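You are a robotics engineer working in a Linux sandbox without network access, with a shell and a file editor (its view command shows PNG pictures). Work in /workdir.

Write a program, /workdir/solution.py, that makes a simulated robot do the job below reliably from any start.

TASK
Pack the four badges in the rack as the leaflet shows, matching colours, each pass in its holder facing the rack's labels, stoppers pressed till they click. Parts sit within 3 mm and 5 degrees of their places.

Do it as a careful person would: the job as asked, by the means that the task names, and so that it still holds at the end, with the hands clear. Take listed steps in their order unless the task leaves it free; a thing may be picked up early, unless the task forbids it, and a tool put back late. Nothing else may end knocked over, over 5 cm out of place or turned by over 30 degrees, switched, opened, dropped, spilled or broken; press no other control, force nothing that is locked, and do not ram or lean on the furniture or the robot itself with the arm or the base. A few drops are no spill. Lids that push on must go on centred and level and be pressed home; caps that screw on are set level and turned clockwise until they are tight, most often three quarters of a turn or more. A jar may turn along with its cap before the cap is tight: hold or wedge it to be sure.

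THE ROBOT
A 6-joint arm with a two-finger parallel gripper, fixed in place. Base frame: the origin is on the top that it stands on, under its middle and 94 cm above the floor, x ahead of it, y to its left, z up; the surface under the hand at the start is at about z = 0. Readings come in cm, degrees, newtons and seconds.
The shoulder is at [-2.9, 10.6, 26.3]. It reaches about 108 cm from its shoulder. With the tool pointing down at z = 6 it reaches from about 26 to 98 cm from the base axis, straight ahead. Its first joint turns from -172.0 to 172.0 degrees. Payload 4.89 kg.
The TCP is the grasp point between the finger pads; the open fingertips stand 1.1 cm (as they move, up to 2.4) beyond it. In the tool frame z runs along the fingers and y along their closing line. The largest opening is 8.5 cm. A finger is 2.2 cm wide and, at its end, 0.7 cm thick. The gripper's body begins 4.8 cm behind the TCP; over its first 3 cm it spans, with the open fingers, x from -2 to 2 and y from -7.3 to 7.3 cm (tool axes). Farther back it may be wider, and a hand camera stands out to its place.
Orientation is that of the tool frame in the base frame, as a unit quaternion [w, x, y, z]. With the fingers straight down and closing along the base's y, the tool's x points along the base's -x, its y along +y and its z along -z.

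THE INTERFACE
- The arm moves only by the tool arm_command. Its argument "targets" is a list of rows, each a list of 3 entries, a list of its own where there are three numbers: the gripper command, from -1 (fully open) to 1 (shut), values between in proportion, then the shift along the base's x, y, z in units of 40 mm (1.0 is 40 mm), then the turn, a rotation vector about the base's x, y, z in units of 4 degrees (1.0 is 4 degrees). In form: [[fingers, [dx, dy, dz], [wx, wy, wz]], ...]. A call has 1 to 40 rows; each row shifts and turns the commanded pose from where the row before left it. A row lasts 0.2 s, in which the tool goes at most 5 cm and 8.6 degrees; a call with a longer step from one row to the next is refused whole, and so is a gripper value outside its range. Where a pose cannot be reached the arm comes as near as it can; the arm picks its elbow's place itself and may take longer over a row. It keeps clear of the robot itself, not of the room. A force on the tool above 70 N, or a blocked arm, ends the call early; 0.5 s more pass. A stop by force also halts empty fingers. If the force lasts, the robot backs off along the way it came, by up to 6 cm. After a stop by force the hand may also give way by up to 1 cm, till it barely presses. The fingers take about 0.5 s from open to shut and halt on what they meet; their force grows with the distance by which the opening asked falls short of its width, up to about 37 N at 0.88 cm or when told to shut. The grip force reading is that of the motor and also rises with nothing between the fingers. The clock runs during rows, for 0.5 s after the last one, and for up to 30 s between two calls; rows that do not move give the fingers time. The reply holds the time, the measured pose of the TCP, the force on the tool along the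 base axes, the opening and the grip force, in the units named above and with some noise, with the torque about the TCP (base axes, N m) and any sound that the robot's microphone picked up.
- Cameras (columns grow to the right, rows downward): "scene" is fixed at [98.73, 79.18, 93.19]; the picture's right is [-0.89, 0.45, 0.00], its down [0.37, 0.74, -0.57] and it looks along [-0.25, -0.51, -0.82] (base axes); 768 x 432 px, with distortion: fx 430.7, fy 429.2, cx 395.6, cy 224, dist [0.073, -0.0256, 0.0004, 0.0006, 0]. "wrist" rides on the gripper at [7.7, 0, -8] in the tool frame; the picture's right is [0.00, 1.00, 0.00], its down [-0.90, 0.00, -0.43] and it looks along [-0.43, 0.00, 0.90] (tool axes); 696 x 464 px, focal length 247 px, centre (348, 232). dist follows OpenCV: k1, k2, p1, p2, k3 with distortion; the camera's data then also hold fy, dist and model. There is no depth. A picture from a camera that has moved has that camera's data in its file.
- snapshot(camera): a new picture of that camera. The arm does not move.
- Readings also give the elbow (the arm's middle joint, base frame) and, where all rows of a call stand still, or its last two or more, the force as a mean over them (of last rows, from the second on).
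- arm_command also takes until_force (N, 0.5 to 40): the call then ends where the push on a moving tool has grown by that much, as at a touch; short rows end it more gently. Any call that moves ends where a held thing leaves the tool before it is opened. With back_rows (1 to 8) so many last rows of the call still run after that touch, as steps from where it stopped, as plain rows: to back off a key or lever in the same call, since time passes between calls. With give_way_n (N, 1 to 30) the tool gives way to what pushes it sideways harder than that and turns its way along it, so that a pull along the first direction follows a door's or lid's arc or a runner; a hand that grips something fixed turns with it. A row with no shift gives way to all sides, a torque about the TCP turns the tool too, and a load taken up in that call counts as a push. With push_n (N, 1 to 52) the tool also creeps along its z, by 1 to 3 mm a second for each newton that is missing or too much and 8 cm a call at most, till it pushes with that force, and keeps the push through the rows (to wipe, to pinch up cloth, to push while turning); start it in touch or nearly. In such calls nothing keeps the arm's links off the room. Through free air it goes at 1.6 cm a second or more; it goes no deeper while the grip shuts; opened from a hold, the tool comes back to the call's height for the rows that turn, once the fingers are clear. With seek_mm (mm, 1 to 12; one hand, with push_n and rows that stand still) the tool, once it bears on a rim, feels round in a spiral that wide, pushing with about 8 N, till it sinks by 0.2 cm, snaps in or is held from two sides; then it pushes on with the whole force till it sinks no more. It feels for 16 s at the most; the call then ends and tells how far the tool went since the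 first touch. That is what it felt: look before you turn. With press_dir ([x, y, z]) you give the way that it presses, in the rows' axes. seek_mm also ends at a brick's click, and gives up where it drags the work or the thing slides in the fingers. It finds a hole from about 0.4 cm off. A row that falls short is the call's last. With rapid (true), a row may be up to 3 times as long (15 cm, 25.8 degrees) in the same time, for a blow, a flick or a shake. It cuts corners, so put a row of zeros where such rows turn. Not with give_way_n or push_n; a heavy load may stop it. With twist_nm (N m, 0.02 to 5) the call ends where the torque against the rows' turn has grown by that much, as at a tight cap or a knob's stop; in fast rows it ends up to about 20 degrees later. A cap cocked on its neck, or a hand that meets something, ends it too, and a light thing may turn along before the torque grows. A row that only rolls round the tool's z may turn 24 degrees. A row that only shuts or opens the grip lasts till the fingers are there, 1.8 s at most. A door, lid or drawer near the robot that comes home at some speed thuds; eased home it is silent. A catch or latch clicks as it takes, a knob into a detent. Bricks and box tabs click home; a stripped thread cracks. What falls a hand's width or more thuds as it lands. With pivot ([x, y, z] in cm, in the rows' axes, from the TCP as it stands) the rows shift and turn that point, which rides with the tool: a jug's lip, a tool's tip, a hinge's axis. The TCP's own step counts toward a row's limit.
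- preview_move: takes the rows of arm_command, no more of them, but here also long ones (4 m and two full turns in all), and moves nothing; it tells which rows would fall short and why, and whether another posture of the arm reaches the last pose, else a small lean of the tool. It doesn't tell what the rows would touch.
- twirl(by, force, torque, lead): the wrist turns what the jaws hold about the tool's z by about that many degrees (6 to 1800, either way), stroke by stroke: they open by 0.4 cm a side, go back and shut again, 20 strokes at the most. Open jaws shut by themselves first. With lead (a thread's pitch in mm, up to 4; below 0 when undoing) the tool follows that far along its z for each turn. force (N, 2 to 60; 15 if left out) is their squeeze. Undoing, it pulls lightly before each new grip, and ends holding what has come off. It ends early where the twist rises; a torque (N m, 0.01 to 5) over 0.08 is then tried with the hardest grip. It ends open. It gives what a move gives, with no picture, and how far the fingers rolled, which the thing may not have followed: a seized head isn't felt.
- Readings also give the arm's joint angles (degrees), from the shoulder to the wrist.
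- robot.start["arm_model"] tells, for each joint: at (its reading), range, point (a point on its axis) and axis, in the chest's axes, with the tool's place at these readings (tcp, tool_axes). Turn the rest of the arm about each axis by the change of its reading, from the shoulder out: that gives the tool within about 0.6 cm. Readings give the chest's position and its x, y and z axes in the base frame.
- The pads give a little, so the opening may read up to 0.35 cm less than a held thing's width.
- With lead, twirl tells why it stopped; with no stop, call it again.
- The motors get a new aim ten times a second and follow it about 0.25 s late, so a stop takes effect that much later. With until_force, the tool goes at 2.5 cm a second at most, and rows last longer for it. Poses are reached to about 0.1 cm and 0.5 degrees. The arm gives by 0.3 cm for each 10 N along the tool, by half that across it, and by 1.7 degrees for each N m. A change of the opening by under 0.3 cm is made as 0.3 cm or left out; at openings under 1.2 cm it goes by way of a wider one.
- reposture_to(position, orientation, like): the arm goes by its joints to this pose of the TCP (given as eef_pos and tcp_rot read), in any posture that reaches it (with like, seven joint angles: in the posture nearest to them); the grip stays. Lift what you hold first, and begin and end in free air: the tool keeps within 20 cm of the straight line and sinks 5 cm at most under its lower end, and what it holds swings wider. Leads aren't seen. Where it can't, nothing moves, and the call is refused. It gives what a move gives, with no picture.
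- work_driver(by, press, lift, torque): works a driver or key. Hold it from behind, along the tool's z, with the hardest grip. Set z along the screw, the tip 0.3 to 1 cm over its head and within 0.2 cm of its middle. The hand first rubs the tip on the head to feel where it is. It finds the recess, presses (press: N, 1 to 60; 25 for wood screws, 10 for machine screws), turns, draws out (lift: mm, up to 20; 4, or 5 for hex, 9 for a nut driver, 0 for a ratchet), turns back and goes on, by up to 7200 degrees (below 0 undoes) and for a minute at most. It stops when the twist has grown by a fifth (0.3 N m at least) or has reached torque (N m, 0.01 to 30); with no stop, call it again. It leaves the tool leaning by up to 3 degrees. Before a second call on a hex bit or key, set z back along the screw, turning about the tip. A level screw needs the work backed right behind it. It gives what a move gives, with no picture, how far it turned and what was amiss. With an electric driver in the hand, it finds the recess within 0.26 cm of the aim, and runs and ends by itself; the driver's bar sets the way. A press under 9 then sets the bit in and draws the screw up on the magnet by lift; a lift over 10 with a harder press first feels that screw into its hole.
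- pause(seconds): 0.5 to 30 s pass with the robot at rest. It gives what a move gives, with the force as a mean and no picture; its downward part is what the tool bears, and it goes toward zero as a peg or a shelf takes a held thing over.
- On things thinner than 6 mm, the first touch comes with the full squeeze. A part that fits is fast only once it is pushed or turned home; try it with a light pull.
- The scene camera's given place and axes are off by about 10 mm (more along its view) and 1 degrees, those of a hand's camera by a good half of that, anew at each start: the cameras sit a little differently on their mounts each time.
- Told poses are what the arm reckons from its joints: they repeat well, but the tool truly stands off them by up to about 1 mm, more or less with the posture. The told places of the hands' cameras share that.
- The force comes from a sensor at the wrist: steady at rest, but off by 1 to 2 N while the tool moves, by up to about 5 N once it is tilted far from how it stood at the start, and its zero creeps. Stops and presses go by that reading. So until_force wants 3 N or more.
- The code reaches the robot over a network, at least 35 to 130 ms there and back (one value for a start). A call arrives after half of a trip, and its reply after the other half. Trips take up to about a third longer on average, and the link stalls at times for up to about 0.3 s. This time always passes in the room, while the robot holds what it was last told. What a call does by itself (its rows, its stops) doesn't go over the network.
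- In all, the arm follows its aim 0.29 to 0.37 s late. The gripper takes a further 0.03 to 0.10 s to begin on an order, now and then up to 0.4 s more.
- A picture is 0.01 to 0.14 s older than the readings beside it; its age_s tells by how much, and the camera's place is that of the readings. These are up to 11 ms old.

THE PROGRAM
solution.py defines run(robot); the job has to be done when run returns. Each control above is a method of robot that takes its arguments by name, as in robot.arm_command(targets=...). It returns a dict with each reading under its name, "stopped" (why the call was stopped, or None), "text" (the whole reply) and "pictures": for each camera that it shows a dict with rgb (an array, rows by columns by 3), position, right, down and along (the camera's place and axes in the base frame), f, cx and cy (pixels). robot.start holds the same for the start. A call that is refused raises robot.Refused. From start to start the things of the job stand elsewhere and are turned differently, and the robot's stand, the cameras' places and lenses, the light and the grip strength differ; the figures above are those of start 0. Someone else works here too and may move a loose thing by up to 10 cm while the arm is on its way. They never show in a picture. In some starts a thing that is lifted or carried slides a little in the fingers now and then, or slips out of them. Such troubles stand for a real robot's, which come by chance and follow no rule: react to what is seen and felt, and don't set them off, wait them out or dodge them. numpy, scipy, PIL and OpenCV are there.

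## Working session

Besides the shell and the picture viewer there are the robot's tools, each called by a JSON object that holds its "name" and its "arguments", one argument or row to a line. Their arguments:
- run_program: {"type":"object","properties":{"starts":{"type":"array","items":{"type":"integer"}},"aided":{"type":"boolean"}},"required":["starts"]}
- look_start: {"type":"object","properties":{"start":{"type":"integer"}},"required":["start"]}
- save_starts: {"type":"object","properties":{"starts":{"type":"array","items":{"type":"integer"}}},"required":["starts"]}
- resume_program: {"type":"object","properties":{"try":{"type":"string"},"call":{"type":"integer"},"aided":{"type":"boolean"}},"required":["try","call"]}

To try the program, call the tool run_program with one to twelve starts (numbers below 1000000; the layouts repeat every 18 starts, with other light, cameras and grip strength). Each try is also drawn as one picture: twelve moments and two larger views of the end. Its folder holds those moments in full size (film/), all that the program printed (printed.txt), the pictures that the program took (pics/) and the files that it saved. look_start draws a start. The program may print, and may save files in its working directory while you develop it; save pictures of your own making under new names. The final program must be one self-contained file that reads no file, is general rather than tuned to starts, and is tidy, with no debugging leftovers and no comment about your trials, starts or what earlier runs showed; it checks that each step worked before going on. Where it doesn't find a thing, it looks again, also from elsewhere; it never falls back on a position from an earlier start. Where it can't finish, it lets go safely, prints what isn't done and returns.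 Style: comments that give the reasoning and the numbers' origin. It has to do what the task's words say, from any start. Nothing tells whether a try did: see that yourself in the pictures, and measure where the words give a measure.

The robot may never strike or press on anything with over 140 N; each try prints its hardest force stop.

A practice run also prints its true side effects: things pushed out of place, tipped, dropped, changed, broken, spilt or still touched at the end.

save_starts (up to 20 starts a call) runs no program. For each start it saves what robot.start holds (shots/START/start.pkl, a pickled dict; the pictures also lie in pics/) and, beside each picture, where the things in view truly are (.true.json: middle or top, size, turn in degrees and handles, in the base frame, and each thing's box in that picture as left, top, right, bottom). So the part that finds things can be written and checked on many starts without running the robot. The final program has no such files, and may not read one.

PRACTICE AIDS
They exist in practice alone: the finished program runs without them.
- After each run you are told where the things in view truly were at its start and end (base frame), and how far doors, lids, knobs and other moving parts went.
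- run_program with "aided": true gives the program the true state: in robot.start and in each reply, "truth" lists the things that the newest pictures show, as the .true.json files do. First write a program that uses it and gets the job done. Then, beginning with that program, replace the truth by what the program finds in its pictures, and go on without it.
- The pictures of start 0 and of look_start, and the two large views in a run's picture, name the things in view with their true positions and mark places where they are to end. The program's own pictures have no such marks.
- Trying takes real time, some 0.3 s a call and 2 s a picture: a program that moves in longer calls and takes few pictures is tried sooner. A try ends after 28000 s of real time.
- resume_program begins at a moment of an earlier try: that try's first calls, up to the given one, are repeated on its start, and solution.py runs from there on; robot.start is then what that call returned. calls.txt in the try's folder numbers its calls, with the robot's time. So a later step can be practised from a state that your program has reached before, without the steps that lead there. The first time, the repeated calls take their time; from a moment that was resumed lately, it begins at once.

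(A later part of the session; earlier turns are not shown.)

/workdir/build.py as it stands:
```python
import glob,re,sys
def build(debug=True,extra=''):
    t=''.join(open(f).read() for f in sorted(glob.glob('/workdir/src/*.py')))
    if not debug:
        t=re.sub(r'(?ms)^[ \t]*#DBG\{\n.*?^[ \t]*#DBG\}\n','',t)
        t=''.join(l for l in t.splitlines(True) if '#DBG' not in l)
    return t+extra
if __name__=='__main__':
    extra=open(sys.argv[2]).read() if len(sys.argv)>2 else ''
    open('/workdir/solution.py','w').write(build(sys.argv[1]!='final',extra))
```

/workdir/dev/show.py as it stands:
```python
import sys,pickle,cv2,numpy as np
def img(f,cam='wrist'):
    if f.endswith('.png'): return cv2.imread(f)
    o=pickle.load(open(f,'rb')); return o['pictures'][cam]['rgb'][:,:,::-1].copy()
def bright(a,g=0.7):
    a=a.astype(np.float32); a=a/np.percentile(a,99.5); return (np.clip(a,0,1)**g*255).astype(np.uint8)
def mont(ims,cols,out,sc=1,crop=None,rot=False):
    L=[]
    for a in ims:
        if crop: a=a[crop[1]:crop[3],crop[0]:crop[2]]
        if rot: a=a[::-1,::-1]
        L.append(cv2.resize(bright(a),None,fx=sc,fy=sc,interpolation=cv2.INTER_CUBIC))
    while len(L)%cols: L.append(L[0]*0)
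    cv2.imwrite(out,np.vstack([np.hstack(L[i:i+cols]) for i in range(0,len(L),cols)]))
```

```bash
cd /workdir; cat src/dd_fallen.py src/b_shapes.py; ls runs/062_start236/pics | tail -60 | grep png | tr '\n' ' '; tail -90 runs/062_start236/calls.txt | cut -c1-160
```

```text
# ------------------------------------------------------------------- seeing a fallen part

def on_edges(views, points, tangents):
    """How well each point, of rows of them, lies on an edge along its tangent in all views: up to 1."""
    total = count = 0
    for view in views:
        uv = view.project(points)
        way = unit(view.project(points + 0.1 * tangents) - uv) @ (1, -1j)
        total = total - (sample(view.edges, uv) @ (1, 1j) * way ** 2).real
        count = count + sample(view.free, uv)
    return total / np.maximum(count, 2.5)       # two views can agree by chance


def slid_sleeve(view, pose):
    """The pose of a held sleeve if the view shows that it has slid from the given one, else None.

    The camera looks into its mouth and sees both rim and floor; the flat parts it sees only edge-on.
    """
    grip = shift(z=10)
    poses = np.array([pose @ shift(x, 0, z) @ grip @ turn(y=tilt) @ inv(grip) for x, z, tilt in itertools.product(
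        np.arange(-1, 1.1, 0.1), np.arange(-2, 0.9, 0.2), np.arange(-14, 14.1, 0.7))])
    turns, across = poses[:, :3, :3].swapaxes(1, 2), np.abs(SLEEVE_ENDS.tangents[:, 1]) > 0.7
    scores = on_edges([view], SLEEVE_ENDS.points[across] @ turns + poses[:, None, :3, 3],
                      SLEEVE_ENDS.tangents[across] @ turns).mean(1)
    fits = [Fit([view], SLEEVE_ENDS, guess, (0.3, 0.05, 0.3, 0.5, 2, 0.5), (2, 2))
            for guess in [pose, *poses[np.argsort(-scores)[:10]]]]
    # The rack's edges show through it, so another pose has to match one more of its four short edges.
    fit = max(fits, key=lambda fit: fit.support + 0.25 * (fit is fits[0]))
    # The fit is good to 0.25 cm sideways, 0.5 cm in height and 1.5 degrees.  A sleeve that has
    # only sunk by less than 1 cm goes in as it is, and it can't move out of the pads' plane.
    move, spin = step_between(np.eye(4), inv(pose) @ fit.pose)
    log('in hand', move, spin, round(fit.support, 2))  #DBG
    if fit.support > 0.8 and (abs(move[0]) > 0.4 or abs(move[2]) > 1 or abs(spin[1]) > 2):
        return pose @ shift(move[0], 0, move[2]) @ turn(y=spin[1])
    return None


def straight_edges(view, things):
    """The rays to both ends of each straight edge in a view, less the edges of the known things."""
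    grey = np.uint8(np.clip(view.image.mean(2) * 15, 0, 255))
    lines = cv2.createLineSegmentDetector(quant=0.7).detect(grey)[0].reshape(-1, 2, 2)
    lines = lines[(np.linalg.norm(lines[:, 0] - lines[:, 1], axis=1) > 12) & sample(view.free, lines).all(1)]
    rays = np.dstack([(lines - view.centre) / view.f, np.ones((len(lines), 2))]) @ view.camera[:3, :3].T
    eye = view.camera[:3, 3]
    for pose, blocks in things:
        normal = unit(np.cross(rays[:, 0], rays[:, 1]))
        known = ~view.in_sight(eye + 150 * rays.mean(1), [(pose, np.add(blocks, [[-0.5], [0.5]]))])
        known &= np.abs(normal @ pose[:3, :3]).min(1) < 0.04
        if len(blocks) > 4:             # the rack and the stands are modelled edge for edge
            corners = unit(apply(pose, [corners_of(*b) for b in blocks]) - eye)
            known &= ((np.abs(corners @ normal.T) < 0.008).sum(1) > 1).any(0)
        rays = rays[~known]
    return rays


def distinct(rows, scores, room, spare, count):
    """Indices of the best rows of points that lie mostly clear of the known things, and apart."""
    kept = []
    for k in np.argsort(-scores):
        if (len(kept) < count and (room.distance(rows[k]) > spare).mean() > 0.6
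                and all(np.linalg.norm((rows[k] - rows[other]).mean(0)) > 0.6 for other in kept)):
            kept.append(k)
    return kept


def loose_edges(views, things, centre, radius):
    """The ends, in space, of edges that many views agree on and that belong to no known thing."""
    found = [np.zeros((0, 2, 3))]
    seen = [(view.camera[:3, 3], straight_edges(view, things)) for view in views]
    for (eye, rays), (other_eye, others) in itertools.permutations(seen, 2):
        # Each edge in one view is cut with the plane of each edge in the other.
        normal = unit(np.cross(others[:, 0], others[:, 1]))
        slant = np.einsum("aek,bk->abe", rays, normal) + 1e-12
        ends = eye + rays[:, None] * ((normal @ (other_eye - eye))[:, None] / slant)[..., None]
        middle, length = ends.mean(2), np.linalg.norm(ends[:, :, 0] - ends[:, :, 1], axis=2)
        overlap = np.einsum("abek,bk->abe", np.cross(others, (middle - other_eye)[:, :, None]), normal) * (1, -1) > 0
        sound = overlap & (np.abs(slant) > 0.1) & (ends[..., 2] > 0) & (ends[..., 2] < 15)
        found.append(ends[sound.all(2) & (length > 2.5) & (length < 12.5)
                          & (np.linalg.norm(middle - centre, axis=2) < radius)])
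    ends = np.concatenate(found)[:30000]        # the most rows that OpenCV samples at once
    if not len(ends):
        return ends
    rows, way = np.linspace(ends[:, 0], ends[:, 1], 12, axis=1)[:, 1:-1], ends[:, 1:] - ends[:, :1]
    scores = on_edges(views, rows, unit(way)).mean(1) * np.linalg.norm(way, axis=(1, 2)) ** 0.25
    return ends[distinct(rows, scores, Room(things), 0.1, 40)]


def guess_fallen(views, kind, things, centre, radius):
    """Likely poses of a part: it is laid against each loose edge and swung round it."""
    half_x, half_y, height = (3.5, 0, BUNDLE.size[2]) if kind is BUNDLE else kind.size
    end = upended(kind) if kind is STOPPER else np.eye(4)       # a stopper is as wide as that only at its top
    swings = np.array([turn(x=angle) @ corner @ end for angle in range(0, 360, 8)
                       for corner in (shift(half_x, half_y), shift(half_x, -half_y), turn(y=90) @ shift(half_x))])
    edges = loose_edges(views, things, centre, radius)
    poses = np.reshape([pose_of(a, [b - a, np.cross(UP, b - a), np.cross(b - a, np.cross(UP, b - a))]) @ swings
                        for a, b in [*edges, *edges[:, ::-1]]], (-1, 4, 4))
    if not len(poses):
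        return []
    shape = Shape(face_outline(half_x, 0, 0, height)) if kind is BUNDLE else FALLEN[kind]
    turns, along = poses[:, :3, :3].swapaxes(1, 2), np.abs(shape.tangents[::2, 0]) > 0.7
    rows = shape.points[::2] @ turns + poses[:, None, :3, 3]
    hits = on_edges(views, rows, shape.tangents[::2] @ turns)
    resting = np.abs(rows[..., 2].min(1) - 2) < 2.5     # on the table, a stand or the rack's walls
    scores = (hits[:, along].mean(1) + hits[:, ~along].mean(1)) * resting
    return [pose @ way for pose in poses[distinct(rows, scores, Room(things), -0.2, 25)]
            for way in (np.eye(4), upended(kind))]


def upended(kind):
    return shift(z=kind.size[2]) @ turn(y=180)


def resting_stopper(views, pose, hiders):
    """A stopper's edges are faint and alike, so a free fit may have it rolled the wrong way.  This
    gives the way of resting on the table that fits best, unless the free fit is clearly better."""
    level, shape = flat(*apply(pose, (0, 0, 0.85))[:2], yaw_of(pose)), FALLEN[STOPPER]
    fits = [Fit(views, shape, laid(level, angle), (0.3, 0.3, 0.3, 0, 3, 3), (4, 3, 2, 2), hiders)
            for angle in STOPPER_RESTS]
    best = max(fits, key=lambda fit: fit.support * (abs(lowest(STOPPER, fit.pose)) < 0.25))
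    return best.pose if best.support > 0.85 * Fit(views, shape, pose, hiders=hiders).support else pose


def fit_fallen(views, kind, guesses, room, hiders, likeness):
    """(merit, pose) of the best fit in all six freedoms.  A fit loses merit for what is hidden
    of it, for reaching into other things or hanging in the air, and by likeness(pose), 0 to 1."""
    shape, middle = FALLEN[kind], shift(z=kind.size[2] / 2)
    core = patch(kind.size[0] - 0.5, 0, 0.5, kind.size[2] - 0.5)[::3, ::3].reshape(-1, 3)

    def judged(guess):
        fit = Fit(views, shape, guess, (1, 1, 1, 10, 10, 10), (4, 3, 2, 2), hiders)
        shown = sum(len(match.points) for match in fit.matches) / len(views) / len(shape.points)
        outer, inner = (room.distance(apply(fit.pose, points)) for points in (shape.points, core))
        rests = (outer > -0.15).mean() * (inner > -0.15).mean() * (outer.min() < 0.6)
        return fit.support * np.sqrt(shown) * rests * likeness(fit.pose), fit.pose

    fits = [judged(guess) for guess in guesses]
    # Edges side by side trap a fit, so the best ones start again from a little way off.
    for nudges in np.random.default_rng(0).normal(0, (0.25,) * 3 + (4,) * 3, (2, 5, 6)):
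        fits += [judged(pose @ middle @ shift(*nudge[:3]) @ turn(*nudge[3:]) @ inv(middle))
                 for _, pose in sorted(fits, key=lambda fit: -fit[0])[:4] for nudge in nudges]
    return max(fits, key=lambda fit: fit[0], default=(0, None))

# --------------------------------------------------------------------------------- shapes

def outline(x, y, half_x, half_y, z):
    """The four edges of a level rectangle."""
    corners = [(x + a * half_x, y + b * half_y, z) for a, b in ((-1, -1), (1, -1), (1, 1), (-1, 1))]
    return list(zip(corners, corners[1:] + corners[:1]))


def face_outline(half_x, y, z0, z1):
    """The four edges of an upright rectangle: foot, side, top, side."""
    corners = [(-half_x, y, z0), (half_x, y, z0), (half_x, y, z1), (-half_x, y, z1)]
    return list(zip(corners, corners[1:] + corners[:1]))


def block(x, y, half_x, half_y, z0, z1):
    return (x - half_x, y - half_y, z0), (x + half_x, y + half_y, z1)


def filled(blocks, spacing):
    """Points all through the blocks."""
    return np.array([p for low, high in blocks for p in itertools.product(
        *(np.linspace(a, b, 1 + int(np.ceil(abs(b - a) / spacing))) for a, b in zip(low, high)))])


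def walls(x, y, outer, inner, top):
    """The four walls of a pocket, as blocks."""
    (a, b), (c, d) = outer, inner
    return ([block(x, y + s * (b + d) / 2, a, (b - d) / 2, 0, top) for s in (-1, 1)]
            + [block(x + s * (a + c) / 2, y, (a - c) / 2, b, 0, top) for s in (-1, 1)])


class Shape:
    """The edges that a thing shows, as points with tangents, and the blocks that hide them."""

    def __init__(self, edges, blocks=(), spacing=0.5):
        points, tangents = [], []
        for start, end in np.array(edges, float):
            length = np.linalg.norm(end - start)
            count = max(1, int(length / spacing))
            points += [start + (end - start) * (k + 1) / (count + 1) for k in range(count)]
            tangents += [(end - start) / length] * count
        self.points, self.tangents = np.array(points), np.array(tangents)
        self.blocks = np.array(blocks, float).reshape(-1, 2, 3)


# All sizes below were measured by fitting these outlines to calibrated close-ups of the kit.
POCKET_X = (15.6, 5.2, -5.2, -15.6)     # the rack's pockets, left to right as seen from its labels


def rack_shape(labelled):
    edges, blocks = outline(0, 0, 21.2, 3.2, 1.2), [block(0, 0, 21.2, 3.2, -1, 1.2)]
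    for x in POCKET_X:
        edges += outline(x, 0, 4.9, 1.745, 4.0) + outline(x, 0, 4.25, 1.1, 3.75)
        blocks += walls(x, 0, (4.9, 1.745), (4.25, 1.1), 3.75)
        for end in (x - 4, x + 4) if labelled else ():      # each pocket has a label on its wall and one before it
            edges += [((end, 1.76, 1.5), (end, 1.76, 3.7)), ((end, 1.9, 1.21), (end, 3.0, 1.21))]
    return Shape(edges, blocks)


def leaflet_shape():
    """The board's outline and its long printed lines."""
    lines = [((-21, 0), (21, 0)), ((-21, 30), (21, 30)), ((-21, 0), (-21, 30)), ((21, 0), (21, 30)),
             ((-20, 26.8), (20, 26.8)), ((-20, 13.6), (20, 13.6)),
             ((-20, 7.35), (-6.4, 7.35)), ((-20, 5.3), (-6.4, 5.3))]
    return Shape([apply(LEAFLET_LEAN, [(x, 0, z) for x, z in line]) for line in lines], spacing=1.0)


def patch(half_x, y, z0, z1):
    """Level rows of points all over an upright rectangle on a thing's face."""
    x, z = np.meshgrid(np.linspace(-half_x, half_x, 12), np.linspace(z0, z1, 12))
    return np.dstack([x, np.full_like(x, y), z])


# How a thing is gripped: the height of its top, how far below that the fingertips go, the
# opening to come with, and the width that the gripper then reads.
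Hold = collections.namedtuple("Hold", "top depth opening width")


class Kind:
    """One sort of part: its half width, half thickness and height, and how it is gripped."""

    def __init__(self, name, size, hold):
        self.name, self.size, self.hold = name, size, Hold(size[2], *hold)
        self.body = block(0, 0, *size[:2], 0, size[2])
        self.opaque = [self.body]       # the blocks that hide what lies behind it


class Slotted(Kind):
    """A sort of part that comes upright in a stand with four slots (all widths are halves)."""

    def __init__(self, name, size, hold, opaque, slot, outer, inner, top):
        super().__init__(name, size, hold)
        self.top = top
        self.opaque = [block(0, 0, *b) for b in opaque]     # these allow for its leaning either way in its slot
        self.base = (slot[0] + outer[0] + 0.25, slot[1] + outer[1] + 0.85)
        self.slots = [(a * slot[0], b * slot[1]) for a in (-1, 1) for b in (-1, 1)]
        edges, blocks = outline(0, 0, *self.base, 1.0), [block(0, 0, *self.base, -1, 1.0)]
        for x, y in self.slots:
            edges += outline(x, y, *outer, top) + outline(x, y, *inner, top)
            blocks += walls(x, y, outer, inner, top)
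        self.stand = Shape(edges, blocks)
        # The stand is pulled by an empty slot: by its outer wall if a finger fits in, else by both walls.
        thickness = outer[1] - inner[1] if inner[1] > 1 else 2 * outer[1]
        self.handle, self.handle_offset = Hold(top, 1.3, thickness + 1.8, thickness), outer[1] - thickness / 2


LEAFLET_LEAN = shift(z=0.62) @ turn(x=30.35)
RACK, LABELLED_RACK, LEAFLET = rack_shape(False), rack_shape(True), leaflet_shape()
SLEEVE = Slotted("sleeve", (4.2, 1.05, 11.6), (2.6, 4.5, 2.1), [],
                 slot=(5.3, 3.8), outer=(4.8, 1.65), inner=(4.3, 1.15), top=2.8)
BUNDLE = Slotted("bundle", (3.7, 0.65, 10.4), (1.9, 2.5, 0.16), [(3.8, 0.8, 0, 5.8), (3.6, 0.45, 0, 10.5)],
                 slot=(4.8, 4.2), outer=(4.1, 0.8), inner=(3.57, 0.28), top=2.8)
PASS = Slotted("pass", (2.7, 0.04, 8.56), (1.8, 2.5, 0.08), [(2.8, 0.15, 0, 4), (2.8, 0.35, 4, 8.6)],
               slot=(3.8, 3.0), outer=(3.3, 0.57), inner=(2.85, 0.12), top=3.2)
# A stopper is held by its head alone: fingertips lower than that would land on the sleeve's rim.
STOPPER = Kind("stopper", (4.2, 1.05, 1.7), (0.95, 4.0, 2.1))
# The head's edges show 0.035 inside its ends.  That matters: only its length tells an end's upper edge from the lower.
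STOPPER_HEAD = Shape(outline(0, 0, 4.165, 1.04, 1.7) + outline(0, 0, 4.165, 1.04, 0.6),
                     [block(0, 0, 4.165, 1.04, 0.6, 1.7)], 0.3)
STOPPER_RESTS = (0, 62, -62, 90, -90, 180)      # its rolls at rest: on plug, plug and head, side, top
SLEEVE_ENDS = Shape(outline(0, 0, 4.2, 1.05, 11.6) + outline(0, 0, 4.2, 1.05, 0.1), spacing=0.3)    # rim and floor
STEPS = [SLEEVE, BUNDLE, PASS, STOPPER]
# What shows of a part that has fallen: a sleeve's floor, rim and side seams; a holder's plate and
# the lanyard wound round it; a pass's outline; a stopper's head and the narrower plug under it.
FALLEN = {SLEEVE: Shape([edge for z in (0, 11.25, 11.6) for edge in outline(0, 0, 4.2, 1.05, z)]
                        + face_outline(4.2, 0, 0.5, 11.1)[1::2] + face_outline(3.95, 0, 0.5, 11.1)[1::2]),
          BUNDLE: Shape(face_outline(3.5, -0.1, 0, 10.4)
                        + face_outline(3.6, 0.6, 2.8, 5.7) + face_outline(3.6, -0.6, 2.8, 5.7),
                        [block(0, -0.1, 3.5, 0.08, 0, 10.4), block(0, 0, 3.6, 0.6, 2.8, 5.7)]),
          PASS: Shape(face_outline(2.7, 0, 0, 8.56)),
          STOPPER: Shape(outline(0, 0, 4.2, 1.05, 1.7) + outline(0, 0, 4.2, 1.05, 0.6) + outline(0, 0, 3.97, 0.81, 0),
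                         [block(0, 0, 4.2, 1.05, 0.6, 1.7), block(0, 0, 3.97, 0.81, 0, 0.6)], 0.3)}
# A lying part can only be gripped across its width, with the fingertips just off the table.
# That would buckle a pass.
ACROSS = {SLEEVE: Hold(1.05, 1.55, 8.5, 8.4), BUNDLE: Hold(0.65, 1.2, 8.5, 7.0), STOPPER: Hold(1.7, 1.4, 8.5, 8.4)}
RIM = 12.8                              # the top of a sleeve in the rack


def rolled(angle):
    """A stopper turned about its long middle line."""
    return shift(z=0.85) @ turn(x=angle) @ shift(z=-0.85)


def lowest(kind, pose):
    return apply(pose, FALLEN[kind].points)[:, 2].min()


def laid(place, angle):
    """A stopper that touches the table at a place, rolled by an angle."""
    return raised(place @ rolled(angle), -lowest(STOPPER, rolled(angle)))
508_wrist.png 510_wrist.png 513_wrist.png 521_wrist.png 523_wrist.png 526_wrist.png 529_wrist.png 531_wrist.png 533_wrist.png 535_wrist.png 538_wrist.png 540_wrist.png 542_wrist.png 545_wrist.png 547_wrist.png 551_wrist.png 553_wrist.png 555_wrist.png 557_wrist.png 560_wrist.png 568_wrist.png 570_wrist.png 573_wrist.png 575_wrist.png 577_wrist.png 579_wrist.png 582_wrist.png 584_wrist.png 586_wrist.png 588_wrist.png 445 1081.4 s arm_command
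446 1082.7 s arm_command
447 1082.8 s snapshot
448 1085.1 s arm_command
449 1085.2 s snapshot
450 1094.3 s arm_command
451 1095.3 s arm_command
452 1095.4 s snapshot
453 1098.1 s arm_command
454 1098.2 s snapshot
455 1101.2 s arm_command
456 1101.2 s snapshot
457 1104.0 s arm_command
458 1104.0 s snapshot
459 1105.5 s arm_command
460 1108.4 s arm_command
461 1108.5 s snapshot
462 1110.4 s arm_command
463 1114.2 s arm_command
464 1115.5 s arm_command
465 1116.7 s arm_command
466 1118.2 s arm_command
467 1119.8 s arm_command
468 1122.0 s arm_command
469 1122.0 s snapshot
470 1125.1 s arm_command
471 1125.1 s snapshot
472 1134.4 s arm_command
473 1135.4 s arm_command
474 1135.5 s snapshot
475 1138.5 s arm_command
476 1138.5 s snapshot
477 1141.3 s arm_command
478 1141.3 s snapshot
479 1144.4 s arm_command
480 1144.4 s snapshot
481 1153.6 s arm_command
482 1153.7 s snapshot
483 1162.8 s arm_command
484 1163.6 s arm_command
485 1163.7 s snapshot
486 1167.1 s arm_command
487 1167.1 s snapshot
488 1171.1 s arm_command
489 1171.2 s snapshot
490 1189.9 s arm_command
491 1191.2 s arm_command
492 1191.2 s snapshot
493 1193.6 s arm_command
494 1193.6 s snapshot
495 1202.7 s arm_command
496 1203.9 s arm_command
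497 1204.0 s snapshot
498 1206.8 s arm_command
499 1206.8 s snapshot
500 1209.8 s arm_command
501 1209.9 s snapshot
502 1212.9 s arm_command
503 1213.0 s snapshot
504 1214.5 s arm_command
505 1217.4 s arm_command
506 1217.4 s snapshot
507 1219.3 s arm_command
508 1223.1 s arm_command
509 1224.4 s arm_command
510 1225.8 s arm_command
511 1227.3 s arm_command
512 1228.9 s arm_command
513 1231.1 s arm_command
514 1231.1 s snapshot
515 1234.1 s arm_command
516 1234.1 s snapshot
517 1243.2 s arm_command
518 1244.4 s arm_command
519 1244.5 s snapshot
520 1247.3 s arm_command
521 1247.4 s snapshot
522 1250.2 s arm_command
523 1250.2 s snapshot
524 1253.3 s arm_command
525 1253.3 s snapshot
526 1266.3 s arm_command
527 1266.3 s snapshot
528 1270.4 s arm_command
529 1270.5 s snapshot
530 1274.8 s arm_command
531 1274.8 s snapshot
532 1278.9 s arm_command
533 1279.0 s snapshot
534 1290.6 s arm_command
```

```bash
cd /workdir; cat dev/r24.py; cat dev/lib.py; ls runs/062_start226/film runs/062_start236/film; python - <<'E'
import cv2, numpy as np
ims=[cv2.imread(f'runs/062_start236/pics/{n}_wrist.png') for n in ('508','513','531','560')]
ims=[i for i in ims if i is not None]
cv2.imwrite('v/a.png', np.vstack([np.hstack(ims[:2]),np.hstack(ims[2:4])]))
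E
```

```text
from g1 import *
S=Shape(outline(0, 0, 4.165, 1.04, 1.7) + outline(0, 0, 4.165, 1.04, 0.6),[block(0, 0, 4.165, 1.04, 0.6, 1.7)], 0.3)
m=Mount(start(214%18)); m.margin=3
def pic(n,w):
    j=json.load(open(f'/workdir/runs/058_start214/pics/{n}_wrist.json')); j['rgb']=cv2.imread(f'/workdir/runs/058_start214/pics/{n}_wrist.png')[:,:,::-1].copy(); return View(j,w,m)
g=next(grasps(STOPPER.hold,0)); ims=[]
for n in ('360','375','420','435'):
    v=pic(n,2.1); P=v.tool@inv(g)
    F=max((Fit([v],S,P@shift(x,y,z),(1,1,1,0,0,0),(3,2,2)) for x in np.arange(-.6,.7,.2) for y in(-.4,-.2,0,.2,.4) for z in (-.5,0,.5)),key=lambda f:f.evidence(False))
    print(n,*step_between(np.eye(4),inv(P)@F.pose),F.support); ims.append(draw(v,[(S,F.pose)],2,(258,150,438,400)))
sheet(ims,4)
import sys,pickle,json,glob,time
sys.path.insert(0,'/workdir'); sys.path.insert(0,'/workdir/dev')
import build
exec(compile(build.build(),'sol','exec'))
from show import bright,mont,img
np.set_printoptions(precision=2,suppress=True,linewidth=200)
def start(s): return pickle.load(open(f'/workdir/shots/{s}/start.pkl','rb'))
def truth(s): return json.load(open(f'/workdir/shots/{s}/pics/000_scene.true.json'))['things']
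def ldv(f,m,w=None):
    o=pickle.load(open(f,'rb')); return View(o['pictures']['wrist'],o.get('width',8.5) if w is None else w,m)
def draw(v,items,sc=2,crop=None,hiders=(),mask=False):
    im=cv2.resize(bright(v.rgb[:,:,::-1]),None,fx=sc,fy=sc,interpolation=cv2.INTER_CUBIC)
    for shape,pose in items:
        P=apply(pose,shape.points); P=P[v.shows(P,[(pose,shape.blocks),*hiders])]
        for q in (v.project(P)+0.5)*sc-0.5: cv2.circle(im,(int(round(q[0]*16)),int(round(q[1]*16))),14,(255,0,255),-1,cv2.LINE_AA,4)
    if mask:
        c,_=cv2.findContours(cv2.resize(v.free,None,fx=sc,fy=sc,interpolation=0),cv2.RETR_LIST,cv2.CHAIN_APPROX_SIMPLE); cv2.drawContours(im,c,-1,(0,255,0),1)
    if crop: im=im[int(crop[1]*sc):int(crop[3]*sc),int(crop[0]*sc):int(crop[2]*sc)]
    return im
def sheet(ims,cols,out='/workdir/v/a.png'):
    ims=list(ims)
    while len(ims)%cols: ims.append(ims[0]*0)
    cv2.imwrite(out,np.vstack([np.hstack(ims[i:i+cols]) for i in range(0,len(ims),cols)]))
def xyy(T): return np.array([T[0,3],T[1,3],yaw_of(T)])
def mount4():
    m=Mount(start(4)); _a=np.radians(25.45)
    m.true=m.told@turn(-0.259,0.655,0.139); m.true[:3,3]+=[-0.517,-0.179,-0.78]; m.margin=4; return m
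def lv(f,m):
    o=pickle.load(open(f,'rb')); p=dict(o['picture']); p['rgb']=cv2.imdecode(p['rgb'],1)
    v=View(p,o['width'],m); v.truth=o['truth']; v.tag=o['tag']; v.saved=o['mount']; v.state=o.get('state'); return v
def views(d,m): return [lv(f,m) for f in sorted(glob.glob(f'/workdir/{d}/v[0-9]*.pkl'))]
def dm(m): 
    e=inv(m.told)@m.true; return np.r_[e[:3,3],Rotation.from_matrix(e[:3,:3]).as_rotvec(degrees=True)]
def tparts(T,kind):
    out=[]
    for t in T:
        k=[k for k in ('stopper','sleeve','bundle','pass') if k in t['name']][0]
        if k==kind: out.append(shift(t['centre'][0],t['centre'][1],t['foot_top_z'][0])@turn(z=t['yaw']+180))
    return out
def tstand(s,kind):
    T=tparts(truth(s),kind); c=T[0].copy(); c[:3,3]=np.mean([t[:3,3] for t in T],0); c[2,3]=0; return c
def err(a,b):
    e=xyy(inv(b)@a); e[2]=(e[2]+90)%180-90; return e

class NoArm: pass
def kit_of(v):
    s=v.state; k=Kit(NoArm()); k.arm.mount=v.mount; k.rack,k.leaflet,k.stoppers,k.packed,k.labels=s['rack'],s['leaflet'],s['stoppers'],s['packed'],s['labels']
    for K in STEPS[:3]:
        if K.name in s['stands']: k.stands[K]=Stand(K,s['stands'][K.name][0]); k.stands[K].parts=s['stands'][K.name][1]
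    return k
def run_views(d):
    s=int(d.split('start')[1]); f=sorted(glob.glob(f'/workdir/runs/{d}/v[0-9]*.pkl')); m=Mount(start(s%18)); V=[lv(x,m) for x in f]
    m.true=V[-1].saved; m.margin=5; return V
_kit_of=kit_of
def kit_of(v,strays=False):
    k=_kit_of(v)
    if strays:
        for n,c,p in v.state.get('strays',[]): s=Stray({K.name:K for K in STEPS}[n],c); s.pose=p; k.strays.append(s)
    return k
runs/062_start226/film:
00_0s.png
01_28s.png
02_89s.png
03_118s.png
04_150s.png
05_194s.png
06_269s.png
07_340s.png
08_426s.png
09_534s.png
10_696s.png
11_834s.png

runs/062_start236/film:
00_0s.png
01_54s.png
02_111s.png
03_163s.png
04_228s.png
05_321s.png
06_397s.png
07_558s.png
08_766s.png
09_959s.png
10_1138s.png
11_1291s.png
```

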